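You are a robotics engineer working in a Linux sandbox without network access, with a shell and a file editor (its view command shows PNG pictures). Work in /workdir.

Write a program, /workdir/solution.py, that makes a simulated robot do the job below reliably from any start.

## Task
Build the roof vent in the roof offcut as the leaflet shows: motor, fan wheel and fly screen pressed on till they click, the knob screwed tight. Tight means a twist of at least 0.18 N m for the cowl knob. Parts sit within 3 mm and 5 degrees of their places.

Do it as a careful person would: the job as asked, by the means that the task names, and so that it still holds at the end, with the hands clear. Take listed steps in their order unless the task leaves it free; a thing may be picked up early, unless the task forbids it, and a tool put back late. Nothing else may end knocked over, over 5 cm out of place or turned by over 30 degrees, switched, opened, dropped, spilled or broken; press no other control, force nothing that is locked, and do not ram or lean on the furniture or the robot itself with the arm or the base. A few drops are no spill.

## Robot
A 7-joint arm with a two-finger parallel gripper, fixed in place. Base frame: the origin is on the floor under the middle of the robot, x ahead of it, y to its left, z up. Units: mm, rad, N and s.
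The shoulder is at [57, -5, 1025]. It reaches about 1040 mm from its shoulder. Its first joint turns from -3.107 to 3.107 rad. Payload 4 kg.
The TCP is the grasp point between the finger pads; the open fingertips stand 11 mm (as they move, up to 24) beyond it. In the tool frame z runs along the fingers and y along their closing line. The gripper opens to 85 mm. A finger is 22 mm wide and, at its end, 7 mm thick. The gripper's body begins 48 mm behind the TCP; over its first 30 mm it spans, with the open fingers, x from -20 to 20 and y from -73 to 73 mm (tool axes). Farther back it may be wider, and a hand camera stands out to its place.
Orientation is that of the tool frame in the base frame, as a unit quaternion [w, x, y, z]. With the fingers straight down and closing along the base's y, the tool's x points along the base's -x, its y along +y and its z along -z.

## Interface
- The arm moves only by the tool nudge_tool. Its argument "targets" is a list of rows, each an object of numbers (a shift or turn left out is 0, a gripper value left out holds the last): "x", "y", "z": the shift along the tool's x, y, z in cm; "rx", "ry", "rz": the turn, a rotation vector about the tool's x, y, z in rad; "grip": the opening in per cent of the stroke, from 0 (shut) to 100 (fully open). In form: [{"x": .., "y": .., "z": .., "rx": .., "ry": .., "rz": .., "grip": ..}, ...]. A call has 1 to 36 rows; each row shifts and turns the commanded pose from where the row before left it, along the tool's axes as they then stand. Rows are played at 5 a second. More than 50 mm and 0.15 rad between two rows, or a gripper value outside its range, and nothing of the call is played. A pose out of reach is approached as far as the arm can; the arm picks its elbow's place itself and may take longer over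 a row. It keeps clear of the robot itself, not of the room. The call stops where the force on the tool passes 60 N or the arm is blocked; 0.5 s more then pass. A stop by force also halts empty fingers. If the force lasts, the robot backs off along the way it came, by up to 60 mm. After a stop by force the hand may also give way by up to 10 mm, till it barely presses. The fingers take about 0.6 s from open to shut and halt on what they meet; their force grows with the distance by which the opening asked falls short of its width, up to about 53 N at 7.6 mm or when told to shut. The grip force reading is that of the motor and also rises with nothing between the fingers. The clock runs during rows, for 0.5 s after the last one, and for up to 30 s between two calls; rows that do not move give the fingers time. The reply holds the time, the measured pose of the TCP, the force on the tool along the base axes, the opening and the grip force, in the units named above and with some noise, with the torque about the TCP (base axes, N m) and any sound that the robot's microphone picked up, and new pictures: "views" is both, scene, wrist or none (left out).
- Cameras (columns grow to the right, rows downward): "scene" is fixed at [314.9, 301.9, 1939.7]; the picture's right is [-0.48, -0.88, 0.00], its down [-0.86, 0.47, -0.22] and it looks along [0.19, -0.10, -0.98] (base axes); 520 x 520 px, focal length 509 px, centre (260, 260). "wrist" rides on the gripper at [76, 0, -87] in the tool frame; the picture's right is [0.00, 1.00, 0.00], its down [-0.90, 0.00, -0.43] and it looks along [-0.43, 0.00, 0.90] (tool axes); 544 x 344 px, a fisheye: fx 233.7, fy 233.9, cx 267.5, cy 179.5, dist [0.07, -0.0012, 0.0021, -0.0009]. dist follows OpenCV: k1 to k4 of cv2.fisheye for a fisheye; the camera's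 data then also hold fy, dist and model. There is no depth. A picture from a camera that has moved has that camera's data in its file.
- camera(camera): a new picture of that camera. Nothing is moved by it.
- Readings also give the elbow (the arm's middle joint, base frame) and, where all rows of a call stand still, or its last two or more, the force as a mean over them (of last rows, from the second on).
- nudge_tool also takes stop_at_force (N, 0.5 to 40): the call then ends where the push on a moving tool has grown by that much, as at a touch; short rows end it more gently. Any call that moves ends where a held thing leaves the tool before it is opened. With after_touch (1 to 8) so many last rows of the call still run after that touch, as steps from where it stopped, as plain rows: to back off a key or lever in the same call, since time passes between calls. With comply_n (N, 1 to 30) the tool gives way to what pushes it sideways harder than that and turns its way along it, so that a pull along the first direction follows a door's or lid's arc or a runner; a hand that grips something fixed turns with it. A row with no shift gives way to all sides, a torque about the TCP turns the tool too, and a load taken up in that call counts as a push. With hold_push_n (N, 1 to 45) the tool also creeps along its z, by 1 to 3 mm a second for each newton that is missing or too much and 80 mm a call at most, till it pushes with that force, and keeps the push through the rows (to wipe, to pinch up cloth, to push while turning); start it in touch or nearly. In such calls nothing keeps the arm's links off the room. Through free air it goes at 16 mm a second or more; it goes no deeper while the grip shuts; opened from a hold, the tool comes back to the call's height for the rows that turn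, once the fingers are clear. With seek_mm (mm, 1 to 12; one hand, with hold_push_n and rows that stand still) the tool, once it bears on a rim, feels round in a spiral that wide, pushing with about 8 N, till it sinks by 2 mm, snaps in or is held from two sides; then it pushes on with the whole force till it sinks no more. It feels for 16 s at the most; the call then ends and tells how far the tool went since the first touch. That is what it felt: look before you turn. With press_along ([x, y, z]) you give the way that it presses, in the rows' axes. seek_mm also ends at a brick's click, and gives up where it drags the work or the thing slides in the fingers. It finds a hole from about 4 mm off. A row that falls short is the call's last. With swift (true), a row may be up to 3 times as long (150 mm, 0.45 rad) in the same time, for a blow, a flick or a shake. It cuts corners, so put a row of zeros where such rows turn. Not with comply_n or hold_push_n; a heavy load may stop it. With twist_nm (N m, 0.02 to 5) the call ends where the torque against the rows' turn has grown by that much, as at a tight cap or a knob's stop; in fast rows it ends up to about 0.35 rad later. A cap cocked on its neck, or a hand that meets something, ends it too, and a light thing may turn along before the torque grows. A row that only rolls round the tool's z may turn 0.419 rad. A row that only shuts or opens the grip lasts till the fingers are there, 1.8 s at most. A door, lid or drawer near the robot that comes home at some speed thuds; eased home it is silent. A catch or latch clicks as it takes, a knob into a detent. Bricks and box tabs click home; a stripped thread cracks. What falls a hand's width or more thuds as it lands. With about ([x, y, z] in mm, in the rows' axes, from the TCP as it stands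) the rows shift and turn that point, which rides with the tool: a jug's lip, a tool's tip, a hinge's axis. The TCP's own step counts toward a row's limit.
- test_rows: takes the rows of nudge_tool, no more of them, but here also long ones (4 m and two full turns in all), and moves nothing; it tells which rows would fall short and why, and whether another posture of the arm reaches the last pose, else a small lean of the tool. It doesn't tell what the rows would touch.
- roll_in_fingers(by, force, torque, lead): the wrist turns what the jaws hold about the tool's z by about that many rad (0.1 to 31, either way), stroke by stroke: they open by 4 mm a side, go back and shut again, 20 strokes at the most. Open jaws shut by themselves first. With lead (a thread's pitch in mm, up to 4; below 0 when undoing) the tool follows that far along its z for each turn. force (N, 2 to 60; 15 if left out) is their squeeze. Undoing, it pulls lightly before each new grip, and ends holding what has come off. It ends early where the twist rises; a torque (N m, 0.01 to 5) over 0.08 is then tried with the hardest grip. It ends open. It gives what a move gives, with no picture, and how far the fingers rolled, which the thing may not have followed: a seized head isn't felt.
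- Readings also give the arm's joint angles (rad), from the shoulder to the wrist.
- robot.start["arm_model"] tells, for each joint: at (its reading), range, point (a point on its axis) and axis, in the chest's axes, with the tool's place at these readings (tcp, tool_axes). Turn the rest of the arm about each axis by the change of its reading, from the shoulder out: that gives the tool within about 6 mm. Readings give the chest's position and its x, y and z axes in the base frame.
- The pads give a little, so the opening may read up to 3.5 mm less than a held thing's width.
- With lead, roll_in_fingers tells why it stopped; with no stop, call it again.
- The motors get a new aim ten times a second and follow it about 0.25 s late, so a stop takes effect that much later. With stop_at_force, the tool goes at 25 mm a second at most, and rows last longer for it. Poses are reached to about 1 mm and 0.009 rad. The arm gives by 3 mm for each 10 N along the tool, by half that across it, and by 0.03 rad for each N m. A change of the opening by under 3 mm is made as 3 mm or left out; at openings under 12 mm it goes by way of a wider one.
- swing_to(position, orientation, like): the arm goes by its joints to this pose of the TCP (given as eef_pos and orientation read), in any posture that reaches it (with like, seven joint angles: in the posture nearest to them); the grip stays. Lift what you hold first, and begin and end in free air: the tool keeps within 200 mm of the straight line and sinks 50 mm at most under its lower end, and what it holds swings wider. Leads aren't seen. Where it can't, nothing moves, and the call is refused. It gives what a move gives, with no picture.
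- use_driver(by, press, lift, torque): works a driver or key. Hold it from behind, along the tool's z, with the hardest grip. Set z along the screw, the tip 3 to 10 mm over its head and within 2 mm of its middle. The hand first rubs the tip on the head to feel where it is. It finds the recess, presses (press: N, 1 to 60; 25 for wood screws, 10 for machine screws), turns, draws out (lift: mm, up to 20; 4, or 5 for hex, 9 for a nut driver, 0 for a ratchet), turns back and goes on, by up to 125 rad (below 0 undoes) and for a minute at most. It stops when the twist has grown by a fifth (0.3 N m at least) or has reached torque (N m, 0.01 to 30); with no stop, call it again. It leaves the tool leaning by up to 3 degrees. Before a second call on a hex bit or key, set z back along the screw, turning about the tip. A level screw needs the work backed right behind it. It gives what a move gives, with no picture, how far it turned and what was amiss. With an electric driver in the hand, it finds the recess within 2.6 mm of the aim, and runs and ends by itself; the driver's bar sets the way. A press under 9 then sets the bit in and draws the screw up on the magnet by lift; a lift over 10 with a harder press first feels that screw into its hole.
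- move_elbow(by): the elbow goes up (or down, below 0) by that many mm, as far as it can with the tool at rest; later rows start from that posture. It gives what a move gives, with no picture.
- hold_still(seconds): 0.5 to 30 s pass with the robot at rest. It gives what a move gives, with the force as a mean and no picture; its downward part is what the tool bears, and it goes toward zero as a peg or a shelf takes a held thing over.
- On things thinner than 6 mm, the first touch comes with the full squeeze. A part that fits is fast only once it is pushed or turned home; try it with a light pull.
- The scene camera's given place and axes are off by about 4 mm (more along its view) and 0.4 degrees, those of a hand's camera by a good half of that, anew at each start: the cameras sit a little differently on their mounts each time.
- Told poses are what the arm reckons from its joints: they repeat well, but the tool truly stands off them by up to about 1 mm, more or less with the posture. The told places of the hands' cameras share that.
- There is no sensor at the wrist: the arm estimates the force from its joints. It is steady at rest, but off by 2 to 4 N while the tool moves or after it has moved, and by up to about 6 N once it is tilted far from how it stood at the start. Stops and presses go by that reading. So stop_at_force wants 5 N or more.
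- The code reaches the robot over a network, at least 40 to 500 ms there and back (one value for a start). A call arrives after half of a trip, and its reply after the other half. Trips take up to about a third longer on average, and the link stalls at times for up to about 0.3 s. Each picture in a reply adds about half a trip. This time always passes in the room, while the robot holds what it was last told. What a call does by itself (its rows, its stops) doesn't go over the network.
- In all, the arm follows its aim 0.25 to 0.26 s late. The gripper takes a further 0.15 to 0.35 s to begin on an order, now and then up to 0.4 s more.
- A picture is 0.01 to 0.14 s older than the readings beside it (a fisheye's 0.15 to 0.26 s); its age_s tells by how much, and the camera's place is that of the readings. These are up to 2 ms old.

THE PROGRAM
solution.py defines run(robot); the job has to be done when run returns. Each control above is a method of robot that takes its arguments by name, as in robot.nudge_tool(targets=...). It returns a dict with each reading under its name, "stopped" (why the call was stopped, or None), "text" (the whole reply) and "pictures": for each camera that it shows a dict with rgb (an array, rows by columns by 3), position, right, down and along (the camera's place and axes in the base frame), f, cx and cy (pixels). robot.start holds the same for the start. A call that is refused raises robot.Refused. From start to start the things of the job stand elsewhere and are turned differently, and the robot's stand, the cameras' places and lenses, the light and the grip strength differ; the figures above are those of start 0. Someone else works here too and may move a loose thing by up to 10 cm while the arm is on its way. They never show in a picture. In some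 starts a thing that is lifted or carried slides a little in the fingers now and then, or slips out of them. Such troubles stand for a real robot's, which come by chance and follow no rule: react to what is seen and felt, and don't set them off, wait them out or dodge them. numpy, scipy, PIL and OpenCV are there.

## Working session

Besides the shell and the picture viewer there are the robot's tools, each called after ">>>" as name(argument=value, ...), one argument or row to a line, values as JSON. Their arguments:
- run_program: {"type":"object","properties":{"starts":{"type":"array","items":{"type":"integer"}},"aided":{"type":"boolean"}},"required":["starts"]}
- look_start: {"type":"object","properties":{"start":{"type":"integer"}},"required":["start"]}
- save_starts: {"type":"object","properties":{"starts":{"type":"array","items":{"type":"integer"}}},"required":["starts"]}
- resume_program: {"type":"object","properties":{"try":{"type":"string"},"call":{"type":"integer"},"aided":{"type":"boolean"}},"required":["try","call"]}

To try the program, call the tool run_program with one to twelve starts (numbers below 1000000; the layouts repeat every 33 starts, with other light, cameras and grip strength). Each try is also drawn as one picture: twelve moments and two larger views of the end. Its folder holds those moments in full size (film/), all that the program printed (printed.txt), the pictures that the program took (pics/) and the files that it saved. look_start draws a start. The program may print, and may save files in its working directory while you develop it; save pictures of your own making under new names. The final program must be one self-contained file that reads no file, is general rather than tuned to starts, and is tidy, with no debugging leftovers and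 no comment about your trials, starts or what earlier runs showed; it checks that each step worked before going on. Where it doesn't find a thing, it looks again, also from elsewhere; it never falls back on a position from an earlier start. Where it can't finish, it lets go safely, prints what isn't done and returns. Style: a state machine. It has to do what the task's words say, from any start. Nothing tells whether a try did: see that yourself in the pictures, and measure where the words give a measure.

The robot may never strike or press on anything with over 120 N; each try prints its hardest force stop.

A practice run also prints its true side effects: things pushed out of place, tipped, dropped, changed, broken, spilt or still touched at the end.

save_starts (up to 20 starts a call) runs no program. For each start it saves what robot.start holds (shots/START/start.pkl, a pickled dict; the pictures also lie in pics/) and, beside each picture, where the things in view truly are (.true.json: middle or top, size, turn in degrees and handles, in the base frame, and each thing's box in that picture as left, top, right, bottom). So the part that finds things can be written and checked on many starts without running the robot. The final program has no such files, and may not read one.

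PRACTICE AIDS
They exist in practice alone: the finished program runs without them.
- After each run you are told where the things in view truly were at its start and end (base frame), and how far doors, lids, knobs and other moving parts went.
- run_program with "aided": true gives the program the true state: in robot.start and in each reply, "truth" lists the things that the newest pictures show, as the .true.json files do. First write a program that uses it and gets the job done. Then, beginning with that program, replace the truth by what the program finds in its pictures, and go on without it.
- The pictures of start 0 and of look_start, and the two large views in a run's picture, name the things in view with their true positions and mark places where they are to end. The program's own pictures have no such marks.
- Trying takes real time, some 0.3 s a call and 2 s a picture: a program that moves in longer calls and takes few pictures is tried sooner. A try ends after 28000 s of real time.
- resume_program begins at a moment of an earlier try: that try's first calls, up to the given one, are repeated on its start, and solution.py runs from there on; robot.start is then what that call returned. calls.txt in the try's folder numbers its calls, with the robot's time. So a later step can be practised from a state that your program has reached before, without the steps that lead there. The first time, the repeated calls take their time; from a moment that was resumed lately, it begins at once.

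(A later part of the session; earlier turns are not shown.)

```bash
cd /workdir; ls; wc -l src/*; cat dev/build.sh; cat src/a_geometry.py src/b_models.py
```

```text
dev
pics
runs
shots
solution.py
src
start0
   97 src/a_geometry.py
  200 src/b_models.py
  258 src/c_vision.py
  182 src/d_planning.py
  125 src/e_arm.py
  501 src/f_job.py
 1363 total
#!/bin/bash
cd /workdir; cat src/[a-z]_*.py > solution.py; [ "$1" = final ] || cat dev/wrap.py $1 >> solution.py; python3 -c "import solution" && wc -l solution.py
"""Builds the roof vent in the roof offcut: seal, body, motor, fan wheel, fly screen, cowl, knob.

The file holds, in this order: geometry, models of the parts, vision, motion planning, the arm,
and the job as a state machine. Lengths are mm, angles rad, forces N. A pose is a 4 x 4 matrix
in the base frame; a part's own frame lies in the middle of its foot, with z along its axis.
"""
import contextlib
import enum
import functools
import itertools
import math
from collections import namedtuple

import cv2
import numpy as np
from scipy.spatial.transform import Rotation

# ---------------------------------------------------------------- geometry

X, Y, Z = np.eye(3)
DOWN = np.diag([1.0, -1.0, -1.0])       # fingers down, the hand camera on the +x side


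def turn(vector):
    return cv2.Rodrigues(np.asarray(vector, float))[0]


def turn_of(rotation):
    return Rotation.from_matrix(rotation).as_rotvec()


def frame(place=(0, 0, 0), rotation=np.eye(3)):
    pose = np.eye(4)
    pose[:3, :3], pose[:3, 3] = rotation, place
    return pose


def upright(x, y, z, yaw=0.0):
    return frame((x, y, z), turn(Z * yaw))


def inverse(pose):
    return frame(-pose[:3, 3] @ pose[:3, :3], pose[:3, :3].T)


def apply(pose, points):
    return np.asarray(points, float) @ pose[:3, :3].T + pose[:3, 3]


def shifted(pose, by):
    return frame(pose[:3, 3] + by, pose[:3, :3])


def wrap(angle, period=2 * math.pi):
    return (angle + period / 2) % period - period / 2


def heading(angle):
    return np.array([math.cos(angle), math.sin(angle), 0.0])


def unit(vectors):
    return vectors / (np.linalg.norm(vectors, axis=-1, keepdims=True) + 1e-9)


def yaw_of(pose):
    return math.atan2(pose[1, 0] - pose[0, 1], pose[0, 0] + pose[1, 1])


def tilt_of(pose):
    return math.acos(np.clip(pose[2, 2], -1, 1))


def apart(a, b):
    """The level distance between two poses."""
    return math.hypot(*(a[:2, 3] - b[:2, 3]))


def ramp(values, low, high):
    return np.clip((values - low) / (high - low), 0, 1)


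def circle(radius, z, count=16):
    angles = np.arange(count) * 2 * math.pi / count
    return np.c_[radius * np.cos(angles), radius * np.sin(angles), np.full(count, float(z))]


def square(half, z, count=4, longer=0.0, span=0.8):
    """Points on the four sides, `count` on each; `longer` adds to the half length along y."""
    along, ones = np.linspace(-span, span, count), np.ones(count)
    sides = np.r_[np.c_[ones, along], np.c_[-along, ones], np.c_[-ones, -along], np.c_[along, -ones]]
    return np.c_[sides * (half, half + longer), np.full(4 * count, float(z))]


def line(a, b, count):
    return np.linspace(np.asarray(a, float), np.asarray(b, float), count)


# ---------------------------------------------------------------- models

class Ring:
    """An upright tube or disc, round or four-sided.

    `edges` names the edges that the cameras can rely on: T and B are the outer top and bottom
    edges, t and b the inner ones, S the flanks. They count where they lie on the outline;
    those in `creases` also show where they lie between two visible faces.
    """

    def __init__(self, outer, bottom, top, inner=0.0, sided=False, longer=0.0, edges='TBS', creases=''):
        self.outer, self.inner, self.bottom, self.top = outer, inner, bottom, top
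        self.sided, self.longer, self.edges, self.creases = sided, longer, edges, creases

    def holds(self, points, margin):
        x, y, z = np.abs(points[..., 0]), np.abs(points[..., 1]), points[..., 2]
        outer = np.maximum(x, y - self.longer) if self.sided else np.hypot(x, y)
        inside = (outer < self.outer + margin) & (z > self.bottom - margin) & (z < self.top + margin)
        if self.inner:
            inside &= (np.maximum(x, y) if self.sided else outer) > self.inner - margin
        return inside

    def outline(self, eye):
        """Points and tangents of the edges that show from `eye`."""
        for name in self.edges.replace('S', ''):
            outer, top = name.isupper(), name in 'Tt'
            size, z = self.outer if outer else self.inner, self.top if top else self.bottom
            if self.sided:
                points = square(size, z, 14, self.longer * outer, 0.85)
                normals = np.repeat([X, Y, -X, -Y], 14, axis=0)
            else:
                points = circle(size, z, int(np.clip(size * 2.5, 10, 64)))
                normals = unit(points * (1, 1, 0))
            wall_shows = ((eye - points) * normals).sum(1) * (1 if outer else -1) > 0
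            face_shows = (eye[2] > z) == top
            shows = (wall_shows | face_shows) if name in self.creases else (wall_shows != face_shows)
            yield points[shows], np.cross(Z, normals[shows])
        distance = math.hypot(eye[0], eye[1])
        if 'S' in self.edges and distance > self.outer:
            for side in (-1, 1):
                foot = self.outer * heading(math.atan2(eye[1], eye[0]) + side * math.acos(self.outer / distance))
                count = max(2, int((self.top - self.bottom) / 3))
                yield line(foot + Z * (self.bottom + 1.5), foot + Z * (self.top - 1.5), count), np.tile(Z, (count, 1))

    def skin(self):
        rings = [(self.outer, self.top)] + [(size, self.bottom) for size in np.arange(self.outer, self.inner, -22)]
        return np.concatenate([square(size, z, 7, self.longer, 1) if self.sided else circle(size, z, int(size / 4) + 5)
                               for size, z in rings])


class Block:
    """A box between two corners; `slope` shears it along x as z rises."""

    def __init__(self, low, high, slope=0.0):
        self.low, self.high, self.slope = np.minimum(low, high), np.maximum(low, high), slope

    def holds(self, points, margin):
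        points = points - self.slope * points[..., 2:] * X
        return ((points > self.low - margin) & (points < self.high + margin)).all(-1)

    def outline(self, eye):
        return ()

    def skin(self):
        counts = np.maximum(2, np.ceil((self.high - self.low) / 22).astype(int) + 1)
        grid = np.array(list(itertools.product(*map(range, counts))))
        grid = grid[((grid == 0) | (grid == counts - 1)).sum(1) >= 2]
        points = self.low + grid * (self.high - self.low) / (counts - 1)
        return points + self.slope * points[:, 2:] * X


class Shape:
    """A thing made of solids.

    `wires` are further edges, each from one point to another. `marks` are groups of points with
    the colour class to be seen there. `period` is the turn after which it looks the same again
    (0 for a round thing), and `rest` its pose as it lies on the bench.
    """

    def __init__(self, name, solids, wires=(), marks=(), period=0.0, rest=np.eye(4)):
        self.name, self.solids, self.marks, self.period, self.rest = name, solids, marks, period, rest
        self.wires = []
        for a, b in wires:
            points = line(a, b, int(np.clip(math.dist(a, b) / 5, 2, 14)) + 2)[1:-1]
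            self.wires.append((points, np.tile(unit(np.subtract(b, a)), (len(points), 1))))
        self.skin = np.concatenate([solid.skin() for solid in solids])
        self.radius = np.linalg.norm(self.skin, axis=1).max()

    def holds(self, pose, points, margin):
        local = apply(inverse(pose), points)
        inside = np.zeros(local.shape[:-1], bool)
        near = (local * local).sum(-1) < (self.radius + 2 * abs(margin)) ** 2
        for solid in self.solids if near.any() else ():
            inside[near] |= solid.holds(local[near], margin)
        return inside

    def outline(self, pose, eye):
        """Points and tangents, in the thing's own frame, of the edges that show from `eye`."""
        local = apply(inverse(pose), eye)
        pieces = [piece for solid in self.solids for piece in solid.outline(local)] + self.wires
        return np.concatenate([piece[0] for piece in pieces]), np.concatenate([piece[1] for piece in pieces])


def blade_wires():
    corners = [(12, -5.2, 4.4), (42.75, -11.2, 2.3), (45.75, 0, 6.2), (42.75, 11.2, 10.1), (12, 5.2, 8.0)]
    for blade in range(6):
        turned = apply(upright(0, 0, 0, blade * math.pi / 3), corners)
        yield from zip(turned, turned[1:])


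def on_side(radius, middle):
    """The rest pose of a cylinder that lies with its axis along x."""
    return frame((-middle, 0, radius), turn(Y * math.pi / 2))


@functools.lru_cache(maxsize=None)
def hand_shape(gap):
    """The gripper at an opening, with its camera and the wrist, in the tool frame."""
    tip, half = fingertip(gap), gap / 2
    solids = [Block((-20, -64 - gap / 9, -92), (20, 64 + gap / 9, tip - 62)),
              Block((-38, -43, -150), (38, 43, -78)),
              Block((20, -18, -105), (93, 18, -68)),
              Block((-44, -44, -340), (44, 44, -150)),
              Block((44, -45, -190), (85, 45, -140))]
    for side in (-1, 1):
        solids += [Block((-11, side * half, tip - 14), (11, side * (half + 7.5), tip)),
                   Block((-11, side * half, tip - 37), (11, side * (half + 12), tip - 14)),
                   Block((-15, side * half, tip - 48), (15, side * (half + 24), tip - 37)),
                   Block((-20, side * min(half, 14), tip - 62), (20, side * (half + 42 - gap / 8), tip - 48))]
    return Shape('hand', solids)


def fingertip(gap):
    """How far the fingertips stand beyond the TCP at an opening."""
    return 24 - 0.91 * (57.15 - math.sqrt(57.15 ** 2 - (gap / 2 - 4.5) ** 2))


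QUARTER = math.pi / 2
OFFCUT_TOP = 40.0
OFFCUT = Shape(
    'roof offcut', [Ring(100, 0, OFFCUT_TOP, 55.5, True, 10, edges='Tt', creases='Tt')], period=math.pi,
    marks=[('plate', np.r_[square(68, 40), square(90, 40, longer=10)]), ('dark', square(35, 36)),
           ('not plate', square(114, 40, longer=10))])
LEAFLET = Shape(
    'leaflet', [Block((0, -210, 0), (200, 210, 265), slope=0.56)], period=2 * math.pi,
    wires=[((0, -210, 1), (0, 210, 1)), ((149, -210, 265), (149, 210, 265)),
           ((0, -210, 1), (149, -210, 265)), ((0, 210, 1), (149, 210, 265))],
    marks=[('paper', line((8, -195, 15), (8, 195, 15), 12)),
           ('paper', np.r_[line((11, -198, 20), (135, -198, 240), 5), line((11, 198, 20), (135, 198, 240), 5)]),
           ('not paper', line((-12, -195, 0), (-12, 195, 0), 12)),
           ('not paper', np.r_[line((11, -226, 20), (135, -226, 240), 5), line((11, 226, 20), (135, 226, 240), 5)])])
SEAL = Shape(
    'square seal', [Ring(68.8, 0.3, 7.5, 55.8, True, edges='TBtb')], period=QUARTER,
    marks=[('dark', square(62.5, 5, 5)), ('wood', square(42, 0)), ('wood', square(82, 3))])
BODY = Shape(
    'vent body', [Ring(72.3, 16.3, 19.3, 50, True, edges='TB'), Ring(54, 19, 51.7, 49.8, edges='Tt', creases='t'),
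                  Ring(54, 0, 16.3, 50, True, edges=''), Ring(18.3, 3, 18.5, 14.5, edges='T', creases='T')],
    period=QUARTER,
    marks=[('white', square(66, 19, 4, span=0.9)), ('wood', square(90, 12)), ('not white', circle(33, 30))])
MOTOR_SOLIDS = [Ring(13.5, 0, 6.8, creases='T'), Ring(13.4, 6.8, 29.5, edges='T', creases='T'),
                Ring(4.9, 29.5, 31.5, edges='T', creases='T'), Ring(1.9, 31.5, 42, edges='S')]
MOTOR = Shape(
    'fan motor', MOTOR_SOLIDS,
    marks=[('metal', circle(9, 30, 8)), ('wood', circle(40, 12))])
MOTOR_ON_SIDE = Shape(
    'fan motor', MOTOR_SOLIDS, period=2 * math.pi, rest=on_side(14, 15),
    marks=[('dark', line((-12, -8, 24), (-12, 8, 24), 3)),
           ('metal', np.r_[line((0, -6, 26), (0, 6, 26), 3), line((9, -6, 26), (9, 6, 26), 3)]),
           ('wood', circle(33, 12))])
WHEEL = Shape(
    'fan wheel', [Ring(10.5, 0, 22, edges=''), Ring(45.5, 2, 10, edges='')], blade_wires(), period=math.pi / 3,
    marks=[('blue', np.r_[circle(5, 18, 3), circle(22, 7, 6), circle(36, 7, 6)]), ('wood', circle(58, 5))])
SCREEN = Shape(
    'fly screen', [Ring(58, 0, 29, edges='T', creases='T'), Ring(12, 29, 43, edges=''), Ring(3, 43, 72, edges='S')],
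    marks=[('grey', np.r_[circle(26, 29, 8), circle(50, 29)]), ('wood', circle(76, 14))])
COWL = Shape(
    'vent cowl', [Ring(82, 0, 2, edges='TB'), Ring(61, 2, 19, edges=''),
                  Ring(14, 19, 41, 3.3, edges='t', creases='t')],
    marks=[('white', np.r_[circle(30, 24, 8), circle(52, 20, 8)]), ('white', circle(73, 8)), ('wood', circle(96, 2))])
KNOB = Shape(
    'cowl knob', [Ring(16, 0, 17, edges='TS', creases='T')],
    marks=[('dark', np.r_[circle(4, 12, 3), circle(11, 12, 8)]), ('wood', circle(31, 8))])

# How a part is held: on a wall `radius` from its axis (0: across the axis), from height `low` to `high`.
Hold = namedtuple('Hold', 'radius low high width opening leans')
# Heights of a part's foot over the bench: `clear` of its mate, lying `loose` on it, and `home`.
# `press` is the opening at which the fingertips push it home, and the height on it where they bear.
Part = namedtuple('Part', 'shape hold clear loose home press on_side', defaults=(None, None))
SLIGHT_LEANS = (0.0, 0.15, 0.3, 0.45)
PARTS = [
    Part(SEAL, Hold(62.3, 1.2, 8, 13, 36, (0.0, 0.15, 0.3, 0.5)), 40, 40, 40),
    Part(BODY, Hold(51, 26, 52, 6, 28, (0.0, 0.2, 0.35, 0.5, 0.65, 0.8, 0.95)), 48, 32, 32),
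    Part(MOTOR, Hold(0, 16, 30, 28, 50, SLIGHT_LEANS), 51, 38, 37, (13, 30), MOTOR_ON_SIDE),
    Part(WHEEL, Hold(0, 11.5, 22, 22, 44, SLIGHT_LEANS), 79, 71.5, 69.5, (0, 22)),
    Part(SCREEN, Hold(0, 31, 43, 24, 46, SLIGHT_LEANS), 85, 77, 76, (34, 29)),
    Part(COWL, Hold(0, 29, 41, 28, 50, SLIGHT_LEANS + (0.6,)), 124, 96, 96),
    Part(KNOB, Hold(0, 3, 18, 32, 54, SLIGHT_LEANS), 148, 143, 137),
]
```

```bash
cd /workdir; cat src/c_vision.py src/d_planning.py
```

```text
# ---------------------------------------------------------------- vision

Sighting = namedtuple('Sighting', 'pose support count')     # support: the share of `count` edge points seen
CELL = 3.0
GRID_X, GRID_Y = np.arange(-150, 1250, CELL), np.arange(-800, 1100, CELL)


def sample(image, pixels, outside=0.0):
    """The image at pixel positions of any layout."""
    flat = pixels.reshape(-1, 2).astype(np.float32)
    padded = np.resize(flat, (-(-len(flat) // 512), 512, 2))
    values = cv2.remap(image, padded, None, cv2.INTER_LINEAR, borderValue=(outside,) * 3)
    return values.reshape(-1, *image.shape[2:])[:len(flat)].reshape(pixels.shape[:-1] + image.shape[2:])


class View:
    """One picture with its camera. `cover` lists the (shape, pose) pairs that may hide things in it."""

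    def __init__(self, picture, cover=(), mount=np.eye(4)):
        self.picture, self.cover = picture, list(cover)
        self.told = frame(picture['position'], np.array([picture[key] for key in ('right', 'down', 'along')]).T)
        self.camera = self.told @ mount
        self.image = cv2.GaussianBlur(picture['rgb'].astype(np.float32), (0, 0), 0.6)
        self.height, self.width = self.image.shape[:2]
        self.classes, self.layers = None, {}

    @property
    def eye(self):
        return self.camera[:3, 3]

    def project(self, points, camera=None):
        lens = self.picture
        local = apply(inverse(self.camera if camera is None else camera), points)
        if lens.get('model') != 'fisheye':
            return local[..., :2] / np.maximum(local[..., 2:], 1) * lens['f'] + (lens['cx'] - 0.5, lens['cy'] - 0.5)
        off_axis = np.hypot(local[..., 0], local[..., 1]) + 1e-9
        angle = np.minimum(np.arctan2(off_axis, local[..., 2]), 1.6)
        scale = angle * np.polyval([*lens['dist'][::-1], 1], angle * angle) / off_axis
        return local[..., :2] * scale[..., None] * (lens['f'], lens['fy']) + (lens['cx'], lens['cy'])

    def in_picture(self, pixels):
        u, v = pixels[..., 0], pixels[..., 1]
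        inside = (u > 4) & (v > 4) & (u < self.width - 5) & (v < self.height - 5)
        if self.picture.get('model') == 'fisheye':
            inside &= np.hypot(u - self.picture['cx'], v - self.picture['cy']) < 0.48 * self.width
        return inside

    def shows(self, points, own=()):
        """Which points are in the picture and hidden neither by the cover nor by the things in `own`."""
        shown = self.in_picture(self.project(points))
        lengths = np.linalg.norm(self.eye - points, axis=1)[:, None]
        steps = np.hstack([np.minimum(np.arange(2, 130, 2.0), lengths - 45),
                           np.maximum(lengths - np.arange(45, 150, 3.0), 2)])
        rays = points[:, None] + unit(self.eye - points)[:, None] * steps[..., None]
        for things, margin in ((self.cover, 1.5), (own, -0.4)):
            for shape, pose in things:
                shown &= ~shape.holds(pose, rays, margin).any(1)
        return shown

    def colour(self, name):
        """How well each pixel fits a colour class, from 0 to 1. Colours are taken relative to the wood."""
        if self.classes is None:
            log = np.log(self.image + 8)
            light, cool = log.mean(2), log[..., 2] - log[..., 0]
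            lit = cool[light > np.percentile(light, 30)]
            warm = lit[lit < np.percentile(lit, 85) - 0.18]
            cool = cool - (np.median(warm) if warm.size else lit.min())
            weight = (np.abs(cool) < 0.12) * (light > 3.8) + np.float32(1e-4)
            small = [cv2.GaussianBlur(a[::4, ::4], (0, 0), 10) for a in (weight * light, weight)]
            light = light - cv2.resize(small[0] / small[1], light.shape[::-1])
            neutral, dark, blue = ramp(cool, 0.17, 0.32), ramp(-light, 0.3, 0.65), ramp(cool, 0.72, 1.0)
            self.classes = {
                'wood': (1 - neutral) * ramp(light, -0.9, -0.5), 'dark': dark * (1 - blue), 'blue': blue,
                'metal': neutral * (1 - dark) * (1 - blue), 'white': neutral * ramp(light, 0.0, 0.22) * (1 - blue),
                'grey': neutral * ramp(light, -1.0, -0.6) * ramp(-light, -0.4, -0.15) * (1 - blue),
                'paper': neutral * ramp(light, -0.25, 0.05) * (1 - blue),
                'plate': ramp(cool, 0.3, 0.5) * ramp(light, -0.4, -0.1)}
        return 1 - self.classes[name[4:]] if name.startswith('not ') else self.classes[name]

    def layer(self, name, z):
        """A colour class as seen from above, on the level plane at height z."""
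        z = round(z / 4) * 4
        if z not in self.layers:
            pixels = self.project(np.dstack([*np.meshgrid(GRID_X, GRID_Y), np.full((len(GRID_Y), len(GRID_X)), z)]))
            pixels[~self.in_picture(pixels)] = -9
            self.layers[z] = pixels.astype(np.float32)
        if (name, z) not in self.layers:
            self.layers[name, z] = cv2.remap(self.colour(name), self.layers[z], None, cv2.INTER_LINEAR, borderValue=0.3)
        return self.layers[name, z]

    def grain(self):
        """The direction of the edges, as the cosine and sine of twice their normal's angle, weighed by contrast."""
        if 'grain' not in self.layers:
            log = np.log(self.image + 20)
            du, dv = (cv2.Sobel(log, -1, *order, scale=1 / 8) for order in ((1, 0), (0, 1)))
            uu, vv, uv = (du * du).sum(2), (dv * dv).sum(2), (du * dv).sum(2)
            field = np.dstack([uu - vv, 2 * uv]) / (uu + vv + 0.05 ** 2)[..., None]
            self.layers['grain'] = cv2.GaussianBlur(field, (0, 0), 1.0)
        return self.layers['grain']

    def edges(self, shape, pose):
        """The thing's visible edge points (own frame), their pixels and their normals in the picture."""
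        points, tangents = shape.outline(pose, self.eye)
        solid = [(shape, pose)] if not shape.wires else []
        shown = self.shows(apply(pose, points), solid)
        points, tangents = points[shown], tangents[shown]
        pixels = self.project(apply(pose, points))
        along = unit(self.project(apply(pose, points + 0.3 * tangents)) - pixels)
        return points, pixels, along[:, ::-1] * (1, -1)

    def nearest_edges(self, pixels, normals, width):
        """For each pixel the offset along its normal to the likeliest edge, and whether there is one."""
        steps = np.arange(-width - 1, width + 1.01, 0.5)
        along = normals[:, ::-1] * (-1, 1)
        strip = pixels[:, None, None] + normals[:, None, None] * steps[:, None, None] \
            + along[:, None, None] * np.array([-1.0, 0, 1])[:, None]
        profile = sample(self.image, strip).mean(2)
        slope = np.linalg.norm(profile[:, 2:] - profile[:, :-2], axis=2)
        left, middle, right = slope[:, :-2], slope[:, 1:-1], slope[:, 2:]
        merit = np.where((middle >= right) & (middle > left), middle * np.exp(-(steps[2:-2] / width) ** 2), 0)
        best = np.arange(len(pixels)), merit.argmax(1)
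        curve = np.minimum(left[best] - 2 * middle[best] + right[best], -1e-6)
        offsets = steps[2:-2][best[1]] + np.clip(0.25 * (left[best] - right[best]) / curve, -0.5, 0.5)
        return offsets, merit[best] > 4


def yaws_of(shape, step):
    return np.arange(0, shape.period, step) if shape.period else [0.0]


def colour_peaks(view, shape, level, count=3):
    """The places on a level where the colours fit the thing best: (score, pose), the best first."""
    size = max(np.abs(points[:, :2]).max() for _, points in shape.marks)
    pad = int(size * 1.5 / CELL) + 1
    rows, columns = len(GRID_Y) - 2 * pad, len(GRID_X) - 2 * pad
    best, best_yaw = np.zeros((2, rows, columns), np.float32)
    for yaw in yaws_of(shape, min(0.45, 11 / size)):
        score = np.ones_like(best)
        for name, points in shape.marks:
            total = np.zeros_like(best)
            for x, y, z in apply(upright(0, 0, level, yaw), points):
                row, column = pad + round(y / CELL), pad + round(x / CELL)
                total += view.layer(name, z)[row:row + rows, column:column + columns]
            score *= (total / len(points)) ** (2 if name == 'wood' else 1)
        best_yaw[score > best] = yaw
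        best = np.maximum(best, score)
    best, peaks = cv2.GaussianBlur(best, (0, 0), 1), []
    for _ in range(count):
        row, column = np.unravel_index(best.argmax(), best.shape)
        pose = upright(GRID_X[pad + column], GRID_Y[pad + row], level, best_yaw[row, column])
        peaks.append((float(best[row, column]), pose @ shape.rest))
        cv2.circle(best, (int(column), int(row)), int(size / CELL), 0, -1)
    return peaks


def colour_fit(view, shape, pose):
    """How well the colours on the thing itself fit it at this pose, from 0 to 1."""
    score = 1.0
    for name, points in shape.marks:
        if name != 'wood':
            pixels = view.project(apply(pose @ inverse(shape.rest), points))
            score *= sample(view.colour(name), pixels, 0.3).mean()
    return score


def best_match(view, shape, poses, shifts, by_colour=False):
    """Of the poses, each moved by any of the shifts, the one whose edges agree best with the picture."""
    best = -1, poses[0]
    for pose in poses:
        points, _, normals = view.edges(shape, pose)
        if len(points) < 8:
            continue
        doubled = np.c_[normals[:, 0] ** 2 - normals[:, 1] ** 2, 2 * normals[:, 0] * normals[:, 1]]
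        scores = (sample(view.grain(), view.project(apply(pose, points) + shifts[:, None])) * doubled).sum(2).mean(1)
        moved = shifted(pose, shifts[scores.argmax()])
        score = scores.max() * (0.3 + colour_fit(view, shape, moved) if by_colour else 1)
        if score > best[0]:
            best = score, moved
    return best[1]


def shifts_in(first, second, reach, step):
    steps = np.arange(-reach, reach + 0.1, step)
    return np.array([a * first + b * second for a in steps for b in steps])


def turned_about(pivot, axis, angles, pose):
    return [pivot @ frame(rotation=turn(axis * angle)) @ inverse(pivot) @ pose for angle in angles]


def fit(views, shape, pose, spread, about=None, mount_spread=(0,) * 6, widths=(5, 4, 3, 2, 2, 1.5)):
    """Fits a thing's edges to the pictures.

    `spread` is how far the pose may be off: three shifts and three turns along the axes of the
    frame `about`. With `mount_spread` the views' common camera mount is fitted too, and changed.
    """
    about = frame(pose[:3, 3]) if about is None else about
    spread = np.r_[spread, mount_spread].astype(float)
    free, start, cameras = np.flatnonzero(spread), inverse(about) @ pose, [view.camera for view in views]

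    def unpack(values):
        step = np.zeros(12)
        step[free] = values * spread[free]
        return about @ frame(step[:3], turn(step[3:6])) @ start, frame(step[6:9], turn(step[9:]))

    def misses(values, found):
        moved, mount = unpack(values)
        return np.concatenate([((view.project(apply(moved, points), camera @ mount) - pixels) * normals).sum(1)
                               for view, camera, (points, pixels, normals) in zip(views, cameras, found)])

    values = np.zeros(len(free))
    for width in widths:
        found, count = [], 0
        for view in views:
            points, pixels, normals = view.edges(shape, pose)
            if len(points) < 8:
                return Sighting(pose, 0.0, 0)
            offsets, seen = view.nearest_edges(pixels, normals, width)
            found.append((points[seen], (pixels + normals * offsets[:, None])[seen], normals[seen]))
            count += len(points)
        for _ in range(4):
            miss = misses(values, found)
            slopes = np.array([misses(values + 1e-3 * step, found) - miss for step in np.eye(len(free))]).T / 1e-3
            weights = 1.5 / (1 + (miss / (0.3 * width)) ** 2)
            values -= np.linalg.solve((slopes.T * weights) @ slopes + np.eye(len(free)),
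                                      (slopes.T * weights) @ miss + values)
        pose, mount = unpack(values)
        for view, camera in zip(views, cameras):
            view.camera = camera @ mount
    return Sighting(pose, float((np.abs(misses(values, found)) < 1).sum() / count), count)


def sight(view, shape, guess, reach=12, turn_by=None, z_spread=0.0):
    """Finds a resting thing near a guess; `turn_by` limits the search for its yaw."""
    step = 2.5 / shape.radius + 0.02
    yaws = yaws_of(shape, step) if turn_by is None or not shape.period else np.arange(-turn_by, turn_by + 0.01, step)
    poses = turned_about(frame((guess @ inverse(shape.rest))[:3, 3]), Z, yaws, guess)
    pose = best_match(view, shape, poses, shifts_in(X, Y, reach, 2.0), by_colour=True)
    return fit([view], shape, pose, (5, 5, z_spread, 0, 0, 0.15 * bool(shape.period)), widths=(3, 2, 2, 1.5))


def plainest(sightings):
    """The first sighting, unless a later one, which assumes more, fits the picture clearly better."""
    return functools.reduce(lambda best, other: other if other.support > best.support + 0.13 else best, sightings)


def sight_in_hand(view, shape, tool, guess):
    """Finds the held part, which can slide and swing between the pads."""
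    pads, spin = tool @ frame(Z * 16), 0.08 * bool(shape.period)
    kept = fit([view], shape, guess, (1, 0.7, 0, 0, 0, spin), pads, widths=(3, 2, 1.5))
    if kept.support > 0.87:
        return kept
    poses = turned_about(pads, Y, np.arange(-0.3, 0.31, 0.04), guess)
    far = best_match(view, shape, poses, shifts_in(tool[:3, 0], tool[:3, 2], 10.5, 1.5))
    return plainest([kept] + [fit([view], shape, pose, (2.5, 0.7, 2.5, 0.03, 0.05, spin), pads, widths=(4, 3, 2, 2, 1.5))
                              for pose in (guess, far)])


# ---------------------------------------------------------------- planning

def tool_turn(yaw, lean=0.0):
    """The tool's orientation with the camera toward `yaw` and the fingers leaning that way by `lean`."""
    return turn(Z * yaw) @ turn(-Y * lean) @ DOWN


def twist_and_tilt(pose):
    x, y, z, w = Rotation.from_matrix(pose[:3, :3] @ DOWN).as_quat()
    twist = 2 * math.atan2(z, w)
    return twist, turn_of(turn(-Z * twist) @ pose[:3, :3] @ DOWN)


def grasp_pose(point, yaw, lean, hold):
    """The tool's pose with its pads evenly about the upright line through `point`, over the heights of the hold."""
    rotation = tool_turn(yaw, lean)
    tips = point + heading(yaw) * (hold.high - hold.low) / 2 * math.tan(lean) + Z * (hold.low + 11 * abs(math.sin(lean)))
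    return frame(tips - rotation[:, 2] * fingertip(hold.width), rotation)


def upright_grasps(part, leans):
    """The ways to hold a standing part, as tool poses in its own frame."""
    hold = part.hold
    yaws = np.arange(0, 2 * math.pi, QUARTER if part.shape is SEAL else math.pi / 12)
    return [grasp_pose(heading(yaw + side * QUARTER) * hold.radius, yaw, lean, hold)
            for yaw in yaws for lean in leans for side in ((-1, 1) if hold.radius else (0,))]


def side_grasps(part, leans):
    """The ways to hold a part that lies on its side, the fingers leaning from its head toward its foot."""
    rest, grasps = part.on_side.rest, []
    for lean, flip in itertools.product(leans, (0, math.pi)):
        rotation = tool_turn(math.pi, lean) @ turn(Z * flip)
        beyond = min(10, (rest[2, 3] - 2.5 - 11 * abs(math.sin(lean))) / math.cos(lean))
        grasps.append(inverse(rest) @ frame(Z * rest[2, 3] - rotation[:, 2] * (fingertip(part.hold.width) - beyond), rotation))
    return grasps


class Planner:
    """Knows the arm's reach and what stands on the bench, and plans grasps and ways."""

    def __init__(self, start):
        model = start['arm_model']
        chest = frame(start['chest position'], np.array(start['chest axes']).T)
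        points = apply(chest, model['point'])
        self.shoulder = np.r_[points[0, :2], points[1, 2]]
        self.upper, self.fore = math.dist(points[1], points[3]), math.dist(points[3], points[5])
        self.hand = math.dist(points[5], apply(chest, model['tcp']))
        self.easy_span = self.upper + self.fore - 22
        self.level = -math.inf  # the bench's height, once it is known
        self.things = {}        # name: (shape, pose)

    def azimuth(self, pose):
        return math.atan2(pose[1, 3] - self.shoulder[1], pose[0, 3] - self.shoulder[0])

    def distance(self, pose):
        return math.dist(pose[:2, 3], self.shoulder[:2])

    def kept_out(self, pose, distance):
        """The pose, moved out from the robot if it is nearer than `distance`."""
        return shifted(pose, heading(self.azimuth(pose)) * max(0, distance - self.distance(pose)))

    def to_wrist(self, pose):
        return pose[:3, 3] - pose[:3, 2] * self.hand - self.shoulder

    def span(self, pose):
        return np.linalg.norm(self.to_wrist(pose))

    def posture(self, pose):
        """The joint angles for a tool pose with the elbow straight up, and the elbow's height."""
        wrist = self.to_wrist(pose)
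        span = np.clip(np.linalg.norm(wrist), 150, self.upper + self.fore - 0.1)
        swivel = math.atan2(wrist[1], wrist[0])
        lift = math.atan2(math.hypot(*wrist[:2]), wrist[2]) \
            - math.acos((self.upper ** 2 + span ** 2 - self.fore ** 2) / (2 * self.upper * span))
        bend = math.acos((span ** 2 - self.upper ** 2 - self.fore ** 2) / (2 * self.upper * self.fore))
        left = turn(-Y * (lift + bend)) @ turn(-Z * swivel) @ pose[:3, :3] @ turn(Z * math.pi)
        roll, flex = -math.atan2(left[1, 2], left[0, 2]), math.acos(np.clip(left[2, 2], -1, 1))
        spin = -math.atan2(left[2, 1], -left[2, 0])
        if abs(roll) > 2.4:
            roll, flex, spin = wrap(roll + math.pi), -flex, wrap(spin + math.pi)
        return np.array([swivel, lift, 0, bend, roll, flex, spin]), self.shoulder[2] + self.upper * math.cos(lift)

    def strain(self, pose):
        """How awkward a tool pose is for the arm; infinite if it is out of reach."""
        joints, span = self.posture(pose)[0], self.span(pose)
        twist = abs(wrap(twist_and_tilt(pose)[0] - self.azimuth(pose)))
        if span > self.easy_span + 8 or joints[3] > 2.4 or abs(joints[5]) > 1.95 or max(abs(joints[6]), twist) > 2.6:
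            return math.inf
        return 0.25 * twist ** 2 + ramp(span, self.easy_span - 45, self.easy_span + 8) + ramp(-abs(joints[5]), -0.45, 0)

    def within_reach(self, pose, span=None):
        """The pose, with the fingers leaning outward just as far as the arm needs to get there."""
        axis = heading(self.azimuth(pose) - QUARTER)
        for lean in np.arange(0, 1.1, 0.01):
            leaning = frame(pose[:3, 3], turn(axis * lean) @ pose[:3, :3])
            excess = self.span(leaning) - (span or self.easy_span)
            if excess <= 0:
                return leaning
        return shifted(leaning, -unit(self.to_wrist(leaning)) * excess)

    def collides(self, points, margin, without=()):
        return any(shape.holds(pose, points, margin).any()
                   for name, (shape, pose) in self.things.items() if name not in without)

    def hand_fits(self, tool, opening, margin, without=()):
        """Whether the hand has room here; the fingers may come closer to things than the rest of it."""
        skin = hand_shape(round(opening)).skin
        fingers = skin[:, 2] > -14
        points = apply(tool, skin)
        return not (points[~fingers, 2].min() < self.level + 8 or self.collides(points[~fingers], margin, without)
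                    or self.collides(points[fingers], margin / 3, without))

    def between(self, a, b, step, angle=0.12):
        """Poses from after `a` to `b`; the tool turns the way round that keeps its last joint in range."""
        turns = []
        for pose in (a, b):
            twist, tilt = twist_and_tilt(pose)
            turns.append(np.r_[self.azimuth(pose) + wrap(twist - self.azimuth(pose)), tilt])
        count = max(1, math.ceil(math.dist(a[:3, 3], b[:3, 3]) / step), math.ceil(math.dist(*turns) / angle))
        return [frame(place, turn(Z * twist) @ turn(tilt) @ DOWN) for place, (twist, *tilt)
                in zip(line(a[:3, 3], b[:3, 3], count + 1)[1:], line(*turns, count + 1)[1:])]

    def route(self, start, goal, skin, without=(), margin=14):
        """A low way for the tool, with the points `skin` fixed to it, that passes over or round things."""
        span = max(self.easy_span, self.span(start), self.span(goal)) + 0.5
        low, best = min(start[2, 3], goal[2, 3]), None
        nearest = min(430, self.distance(start), self.distance(goal))
        direct = [start] + self.between(start, goal, 25)
        inward = -heading(self.azimuth(direct[len(direct) // 2]))
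        for bow in (0, 60, 130, 200):
            way = [self.kept_out(shifted(pose, inward * bow * math.sin(share) + Z * (low - pose[2, 3])), nearest)
                   for pose, share in zip(direct, np.linspace(0, math.pi, len(direct)))]
            lifts = np.array([self.lift_needed(pose, skin, without, margin, span) for pose in way], float)
            lifts[[0, -1]] = np.maximum(lifts[[0, -1]], (start[2, 3] - low, goal[2, 3] - low))
            run = np.cumsum([0] + [apart(a, b) + 4 for a, b in zip(way, way[1:])])
            lifts = (lifts - np.maximum(np.abs(run - run[:, None]) - 32, 0)).max(1)
            cost = lifts.max() + bow / 3
            if best is None or cost < best[0]:
                best = cost, [self.within_reach(shifted(pose, Z * lift), span) for pose, lift in zip(way, lifts)]
            if lifts.max() < abs(start[2, 3] - goal[2, 3]) + 45:
                break
        return best[1] + [goal]

    def lift_needed(self, pose, skin, without, margin, span):
        for lift in range(0, 330, 10):
            points = apply(self.within_reach(shifted(pose, Z * lift), span), skin)
            if points[:, 2].min() > self.level + margin and not self.collides(points, margin, without):
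                break
        return lift

    def easiest(self, options, cost, fits):
        """The cheapest option that fits with much room, else with little."""
        costs = [cost(option) for option in options]
        ranked = [options[i] for i in np.argsort(costs) if costs[i] < math.inf]
        return next((option for margin in (14, 5) for option in ranked if fits(option, margin)), None)

    def target_for(self, part, grasp, targets, rise):
        """Of the target poses the one that suits this grasp best, or None."""
        names = [other.shape.name for other in PARTS[:PARTS.index(part) + 1]] + [OFFCUT.name]

        def fits(target, margin):
            on_offcut = apart(target, self.things[OFFCUT.name][1]) < 20
            return self.hand_fits(target @ grasp, part.hold.opening, margin, names if on_offcut else names[-2:-1])

        return self.easiest(targets, lambda target: self.strain(target @ grasp)
                            + self.strain(shifted(target @ grasp, Z * rise)), fits)

    def transfer(self, part, pose, grasps, targets, rise):
        """A grasp of the part at `pose` and a target to which it can take the part, or None."""
        def cost(grasp):
            tool = pose @ grasp
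            return self.strain(tool) + self.strain(shifted(tool, Z * 25)) + 4 * (math.pi - tilt_of(tool))

        def fits(grasp, margin):
            return self.hand_fits(pose @ grasp, part.hold.opening, margin, [part.shape.name]) \
                and self.target_for(part, grasp, targets, rise) is not None

        grasp = self.easiest(grasps, cost, fits)
        return None if grasp is None else (grasp, self.target_for(part, grasp, targets, rise))
```

```bash
cd /workdir; cat src/e_arm.py
```

```text
# ---------------------------------------------------------------- the arm

class Dropped(Exception):
    """The held part has left the fingers."""


class Blocked(Exception):
    """A move did not get where it was sent."""


class Arm:
    """Moves, feels and looks."""

    def __init__(self, robot, planner):
        self.robot, self.planner = robot, planner
        self.mount = np.eye(4)      # where the hand camera truly sits, relative to its told place
        self.held = None            # (shape, its pose in the tool frame)
        self.held_gap = 0.0
        self.clicks = 0
        self.note(robot.start)

    def note(self, reply):
        w, x, y, z = reply['orientation']
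        self.pose = frame(reply['eef_pos'], Rotation.from_quat([x, y, z, w]).as_matrix())
        self.gap, self.force = reply['finger_gap'], np.array(reply['force'])
        self.elbow = reply['elbow']
        self.clicks += sum('snap' in text or 'click' in text
                           for text in reply['text'].splitlines() if text.startswith('heard'))
        if self.held and (self.gap < self.held_gap / 2 or 'left the tool' in (reply['stopped'] or '')):
            raise Dropped
        return reply

    def play(self, rows, **options):
        """Plays rows in as many calls as they need; gives the reason if they were stopped."""
        for first in range(0, len(rows), 36):
            stopped = self.note(self.robot.nudge_tool(targets=rows[first:first + 36], **options))['stopped']
            if stopped:
                return stopped
        return None

    def rows_through(self, poses, step):
        rows, last = [], self.pose
        for goal in poses:
            for pose in self.planner.between(last, goal, step):
                change = inverse(last) @ pose
                rows.append(dict(zip(('x', 'y', 'z', 'rx', 'ry', 'rz'),
                                     map(float, np.r_[change[:3, 3] / 10, turn_of(change[:3, :3])]))))
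                last = pose
        return rows

    def error(self, goal):
        """How far the tool is from a pose: the shift plus the turn at a lever of 60 mm."""
        change = inverse(self.pose) @ goal
        return np.linalg.norm(change[:3, 3]) + 60 * np.linalg.norm(turn_of(change[:3, :3]))

    def go(self, *poses, step=40.0):
        stopped = self.play(self.rows_through(poses, step) + [{'x': 0.0}])
        if stopped or self.error(poses[-1]) > 15:
            raise Blocked(stopped or 'the arm fell short')

    def hold(self, shape, pose):
        self.held, self.held_gap = (shape, inverse(self.pose) @ pose), self.gap

    def settle(self, goal, within=0.9):
        for _ in range(2):
            if self.error(goal) < within:
                return
            self.go(goal, step=10)

    def rise(self, by, step=15.0):
        goal = shifted(self.pose, Z * by)
        self.go(self.planner.within_reach(goal, max(self.planner.easy_span + 12, self.planner.span(self.pose))), step=step)

    def travel(self, goal):
        """Goes to a pose in free air, over or round what stands in the way."""
        skin, without = hand_shape(round(self.gap)).skin, ()
        if self.held:
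            shape, in_hand = self.held
            skin, without = np.r_[skin, apply(in_hand, shape.skin)], [shape.name]
        self.go(*self.planner.route(self.pose, goal, skin, without), step=36)
        sunk = self.planner.posture(self.pose)[1] - self.elbow[2]
        if sunk > 50:
            self.note(self.robot.move_elbow(by=float(sunk)))

    def swing(self, goal):
        """Goes to a pose high in free air by the joints, and ends with the elbow up."""
        x, y, z, w = Rotation.from_matrix(goal[:3, :3]).as_quat().tolist()
        self.note(self.robot.swing_to(position=goal[:3, 3].tolist(), orientation=[w, x, y, z],
                                      like=self.planner.posture(goal)[0].tolist()))

    def feel(self, goal, force=6.0, step=2.0):
        """Moves slowly toward a pose; tells whether it met something on the way."""
        return bool(self.play(self.rows_through([goal], step), stop_at_force=force))

    def grip(self, opening):
        self.held = None
        self.play([{'grip': float(np.clip(opening / 0.85, 0, 100))}])

    def look(self, camera='wrist'):
        picture = self.robot.camera(camera=camera)['pictures'][camera]
        if camera == 'scene':
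            return View(picture)
        return View(picture, [(hand_shape(round(self.gap)), self.pose)], self.mount)

    def seek(self):
        """Feels round for the hole under a part that bears on its rim, then eases the push."""
        still, down = [{'x': 0.0}] * 5, (-self.pose[2, :3]).tolist()
        self.play(still, hold_push_n=10, seek_mm=4, press_along=down)
        self.play(still, hold_push_n=2, press_along=down)

    def push_till_click(self, limit=52.0):
        """Pushes straight down, harder and harder, till it clicks; then lets up the way it came."""
        clicks, start, bias, sent = self.clicks, self.pose[:3, 3], self.force, np.zeros(3)
        for _ in range(30):
            push = self.force - bias
            if self.clicks > clicks or push[2] > limit or start[2] - self.pose[2, 3] > 9:
                break
            # The arm creeps sideways under load; that is steered against.
            step = np.clip(0.3 * push - 0.5 * (self.pose[:3, 3] - start), -2, 2) * (1, 1, 0) - 3 * Z
            sent += step
            if self.play(self.rows_through([shifted(self.pose, step)], 10)):
                return
        self.play(self.rows_through([shifted(self.pose, -sent)], 6))
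```

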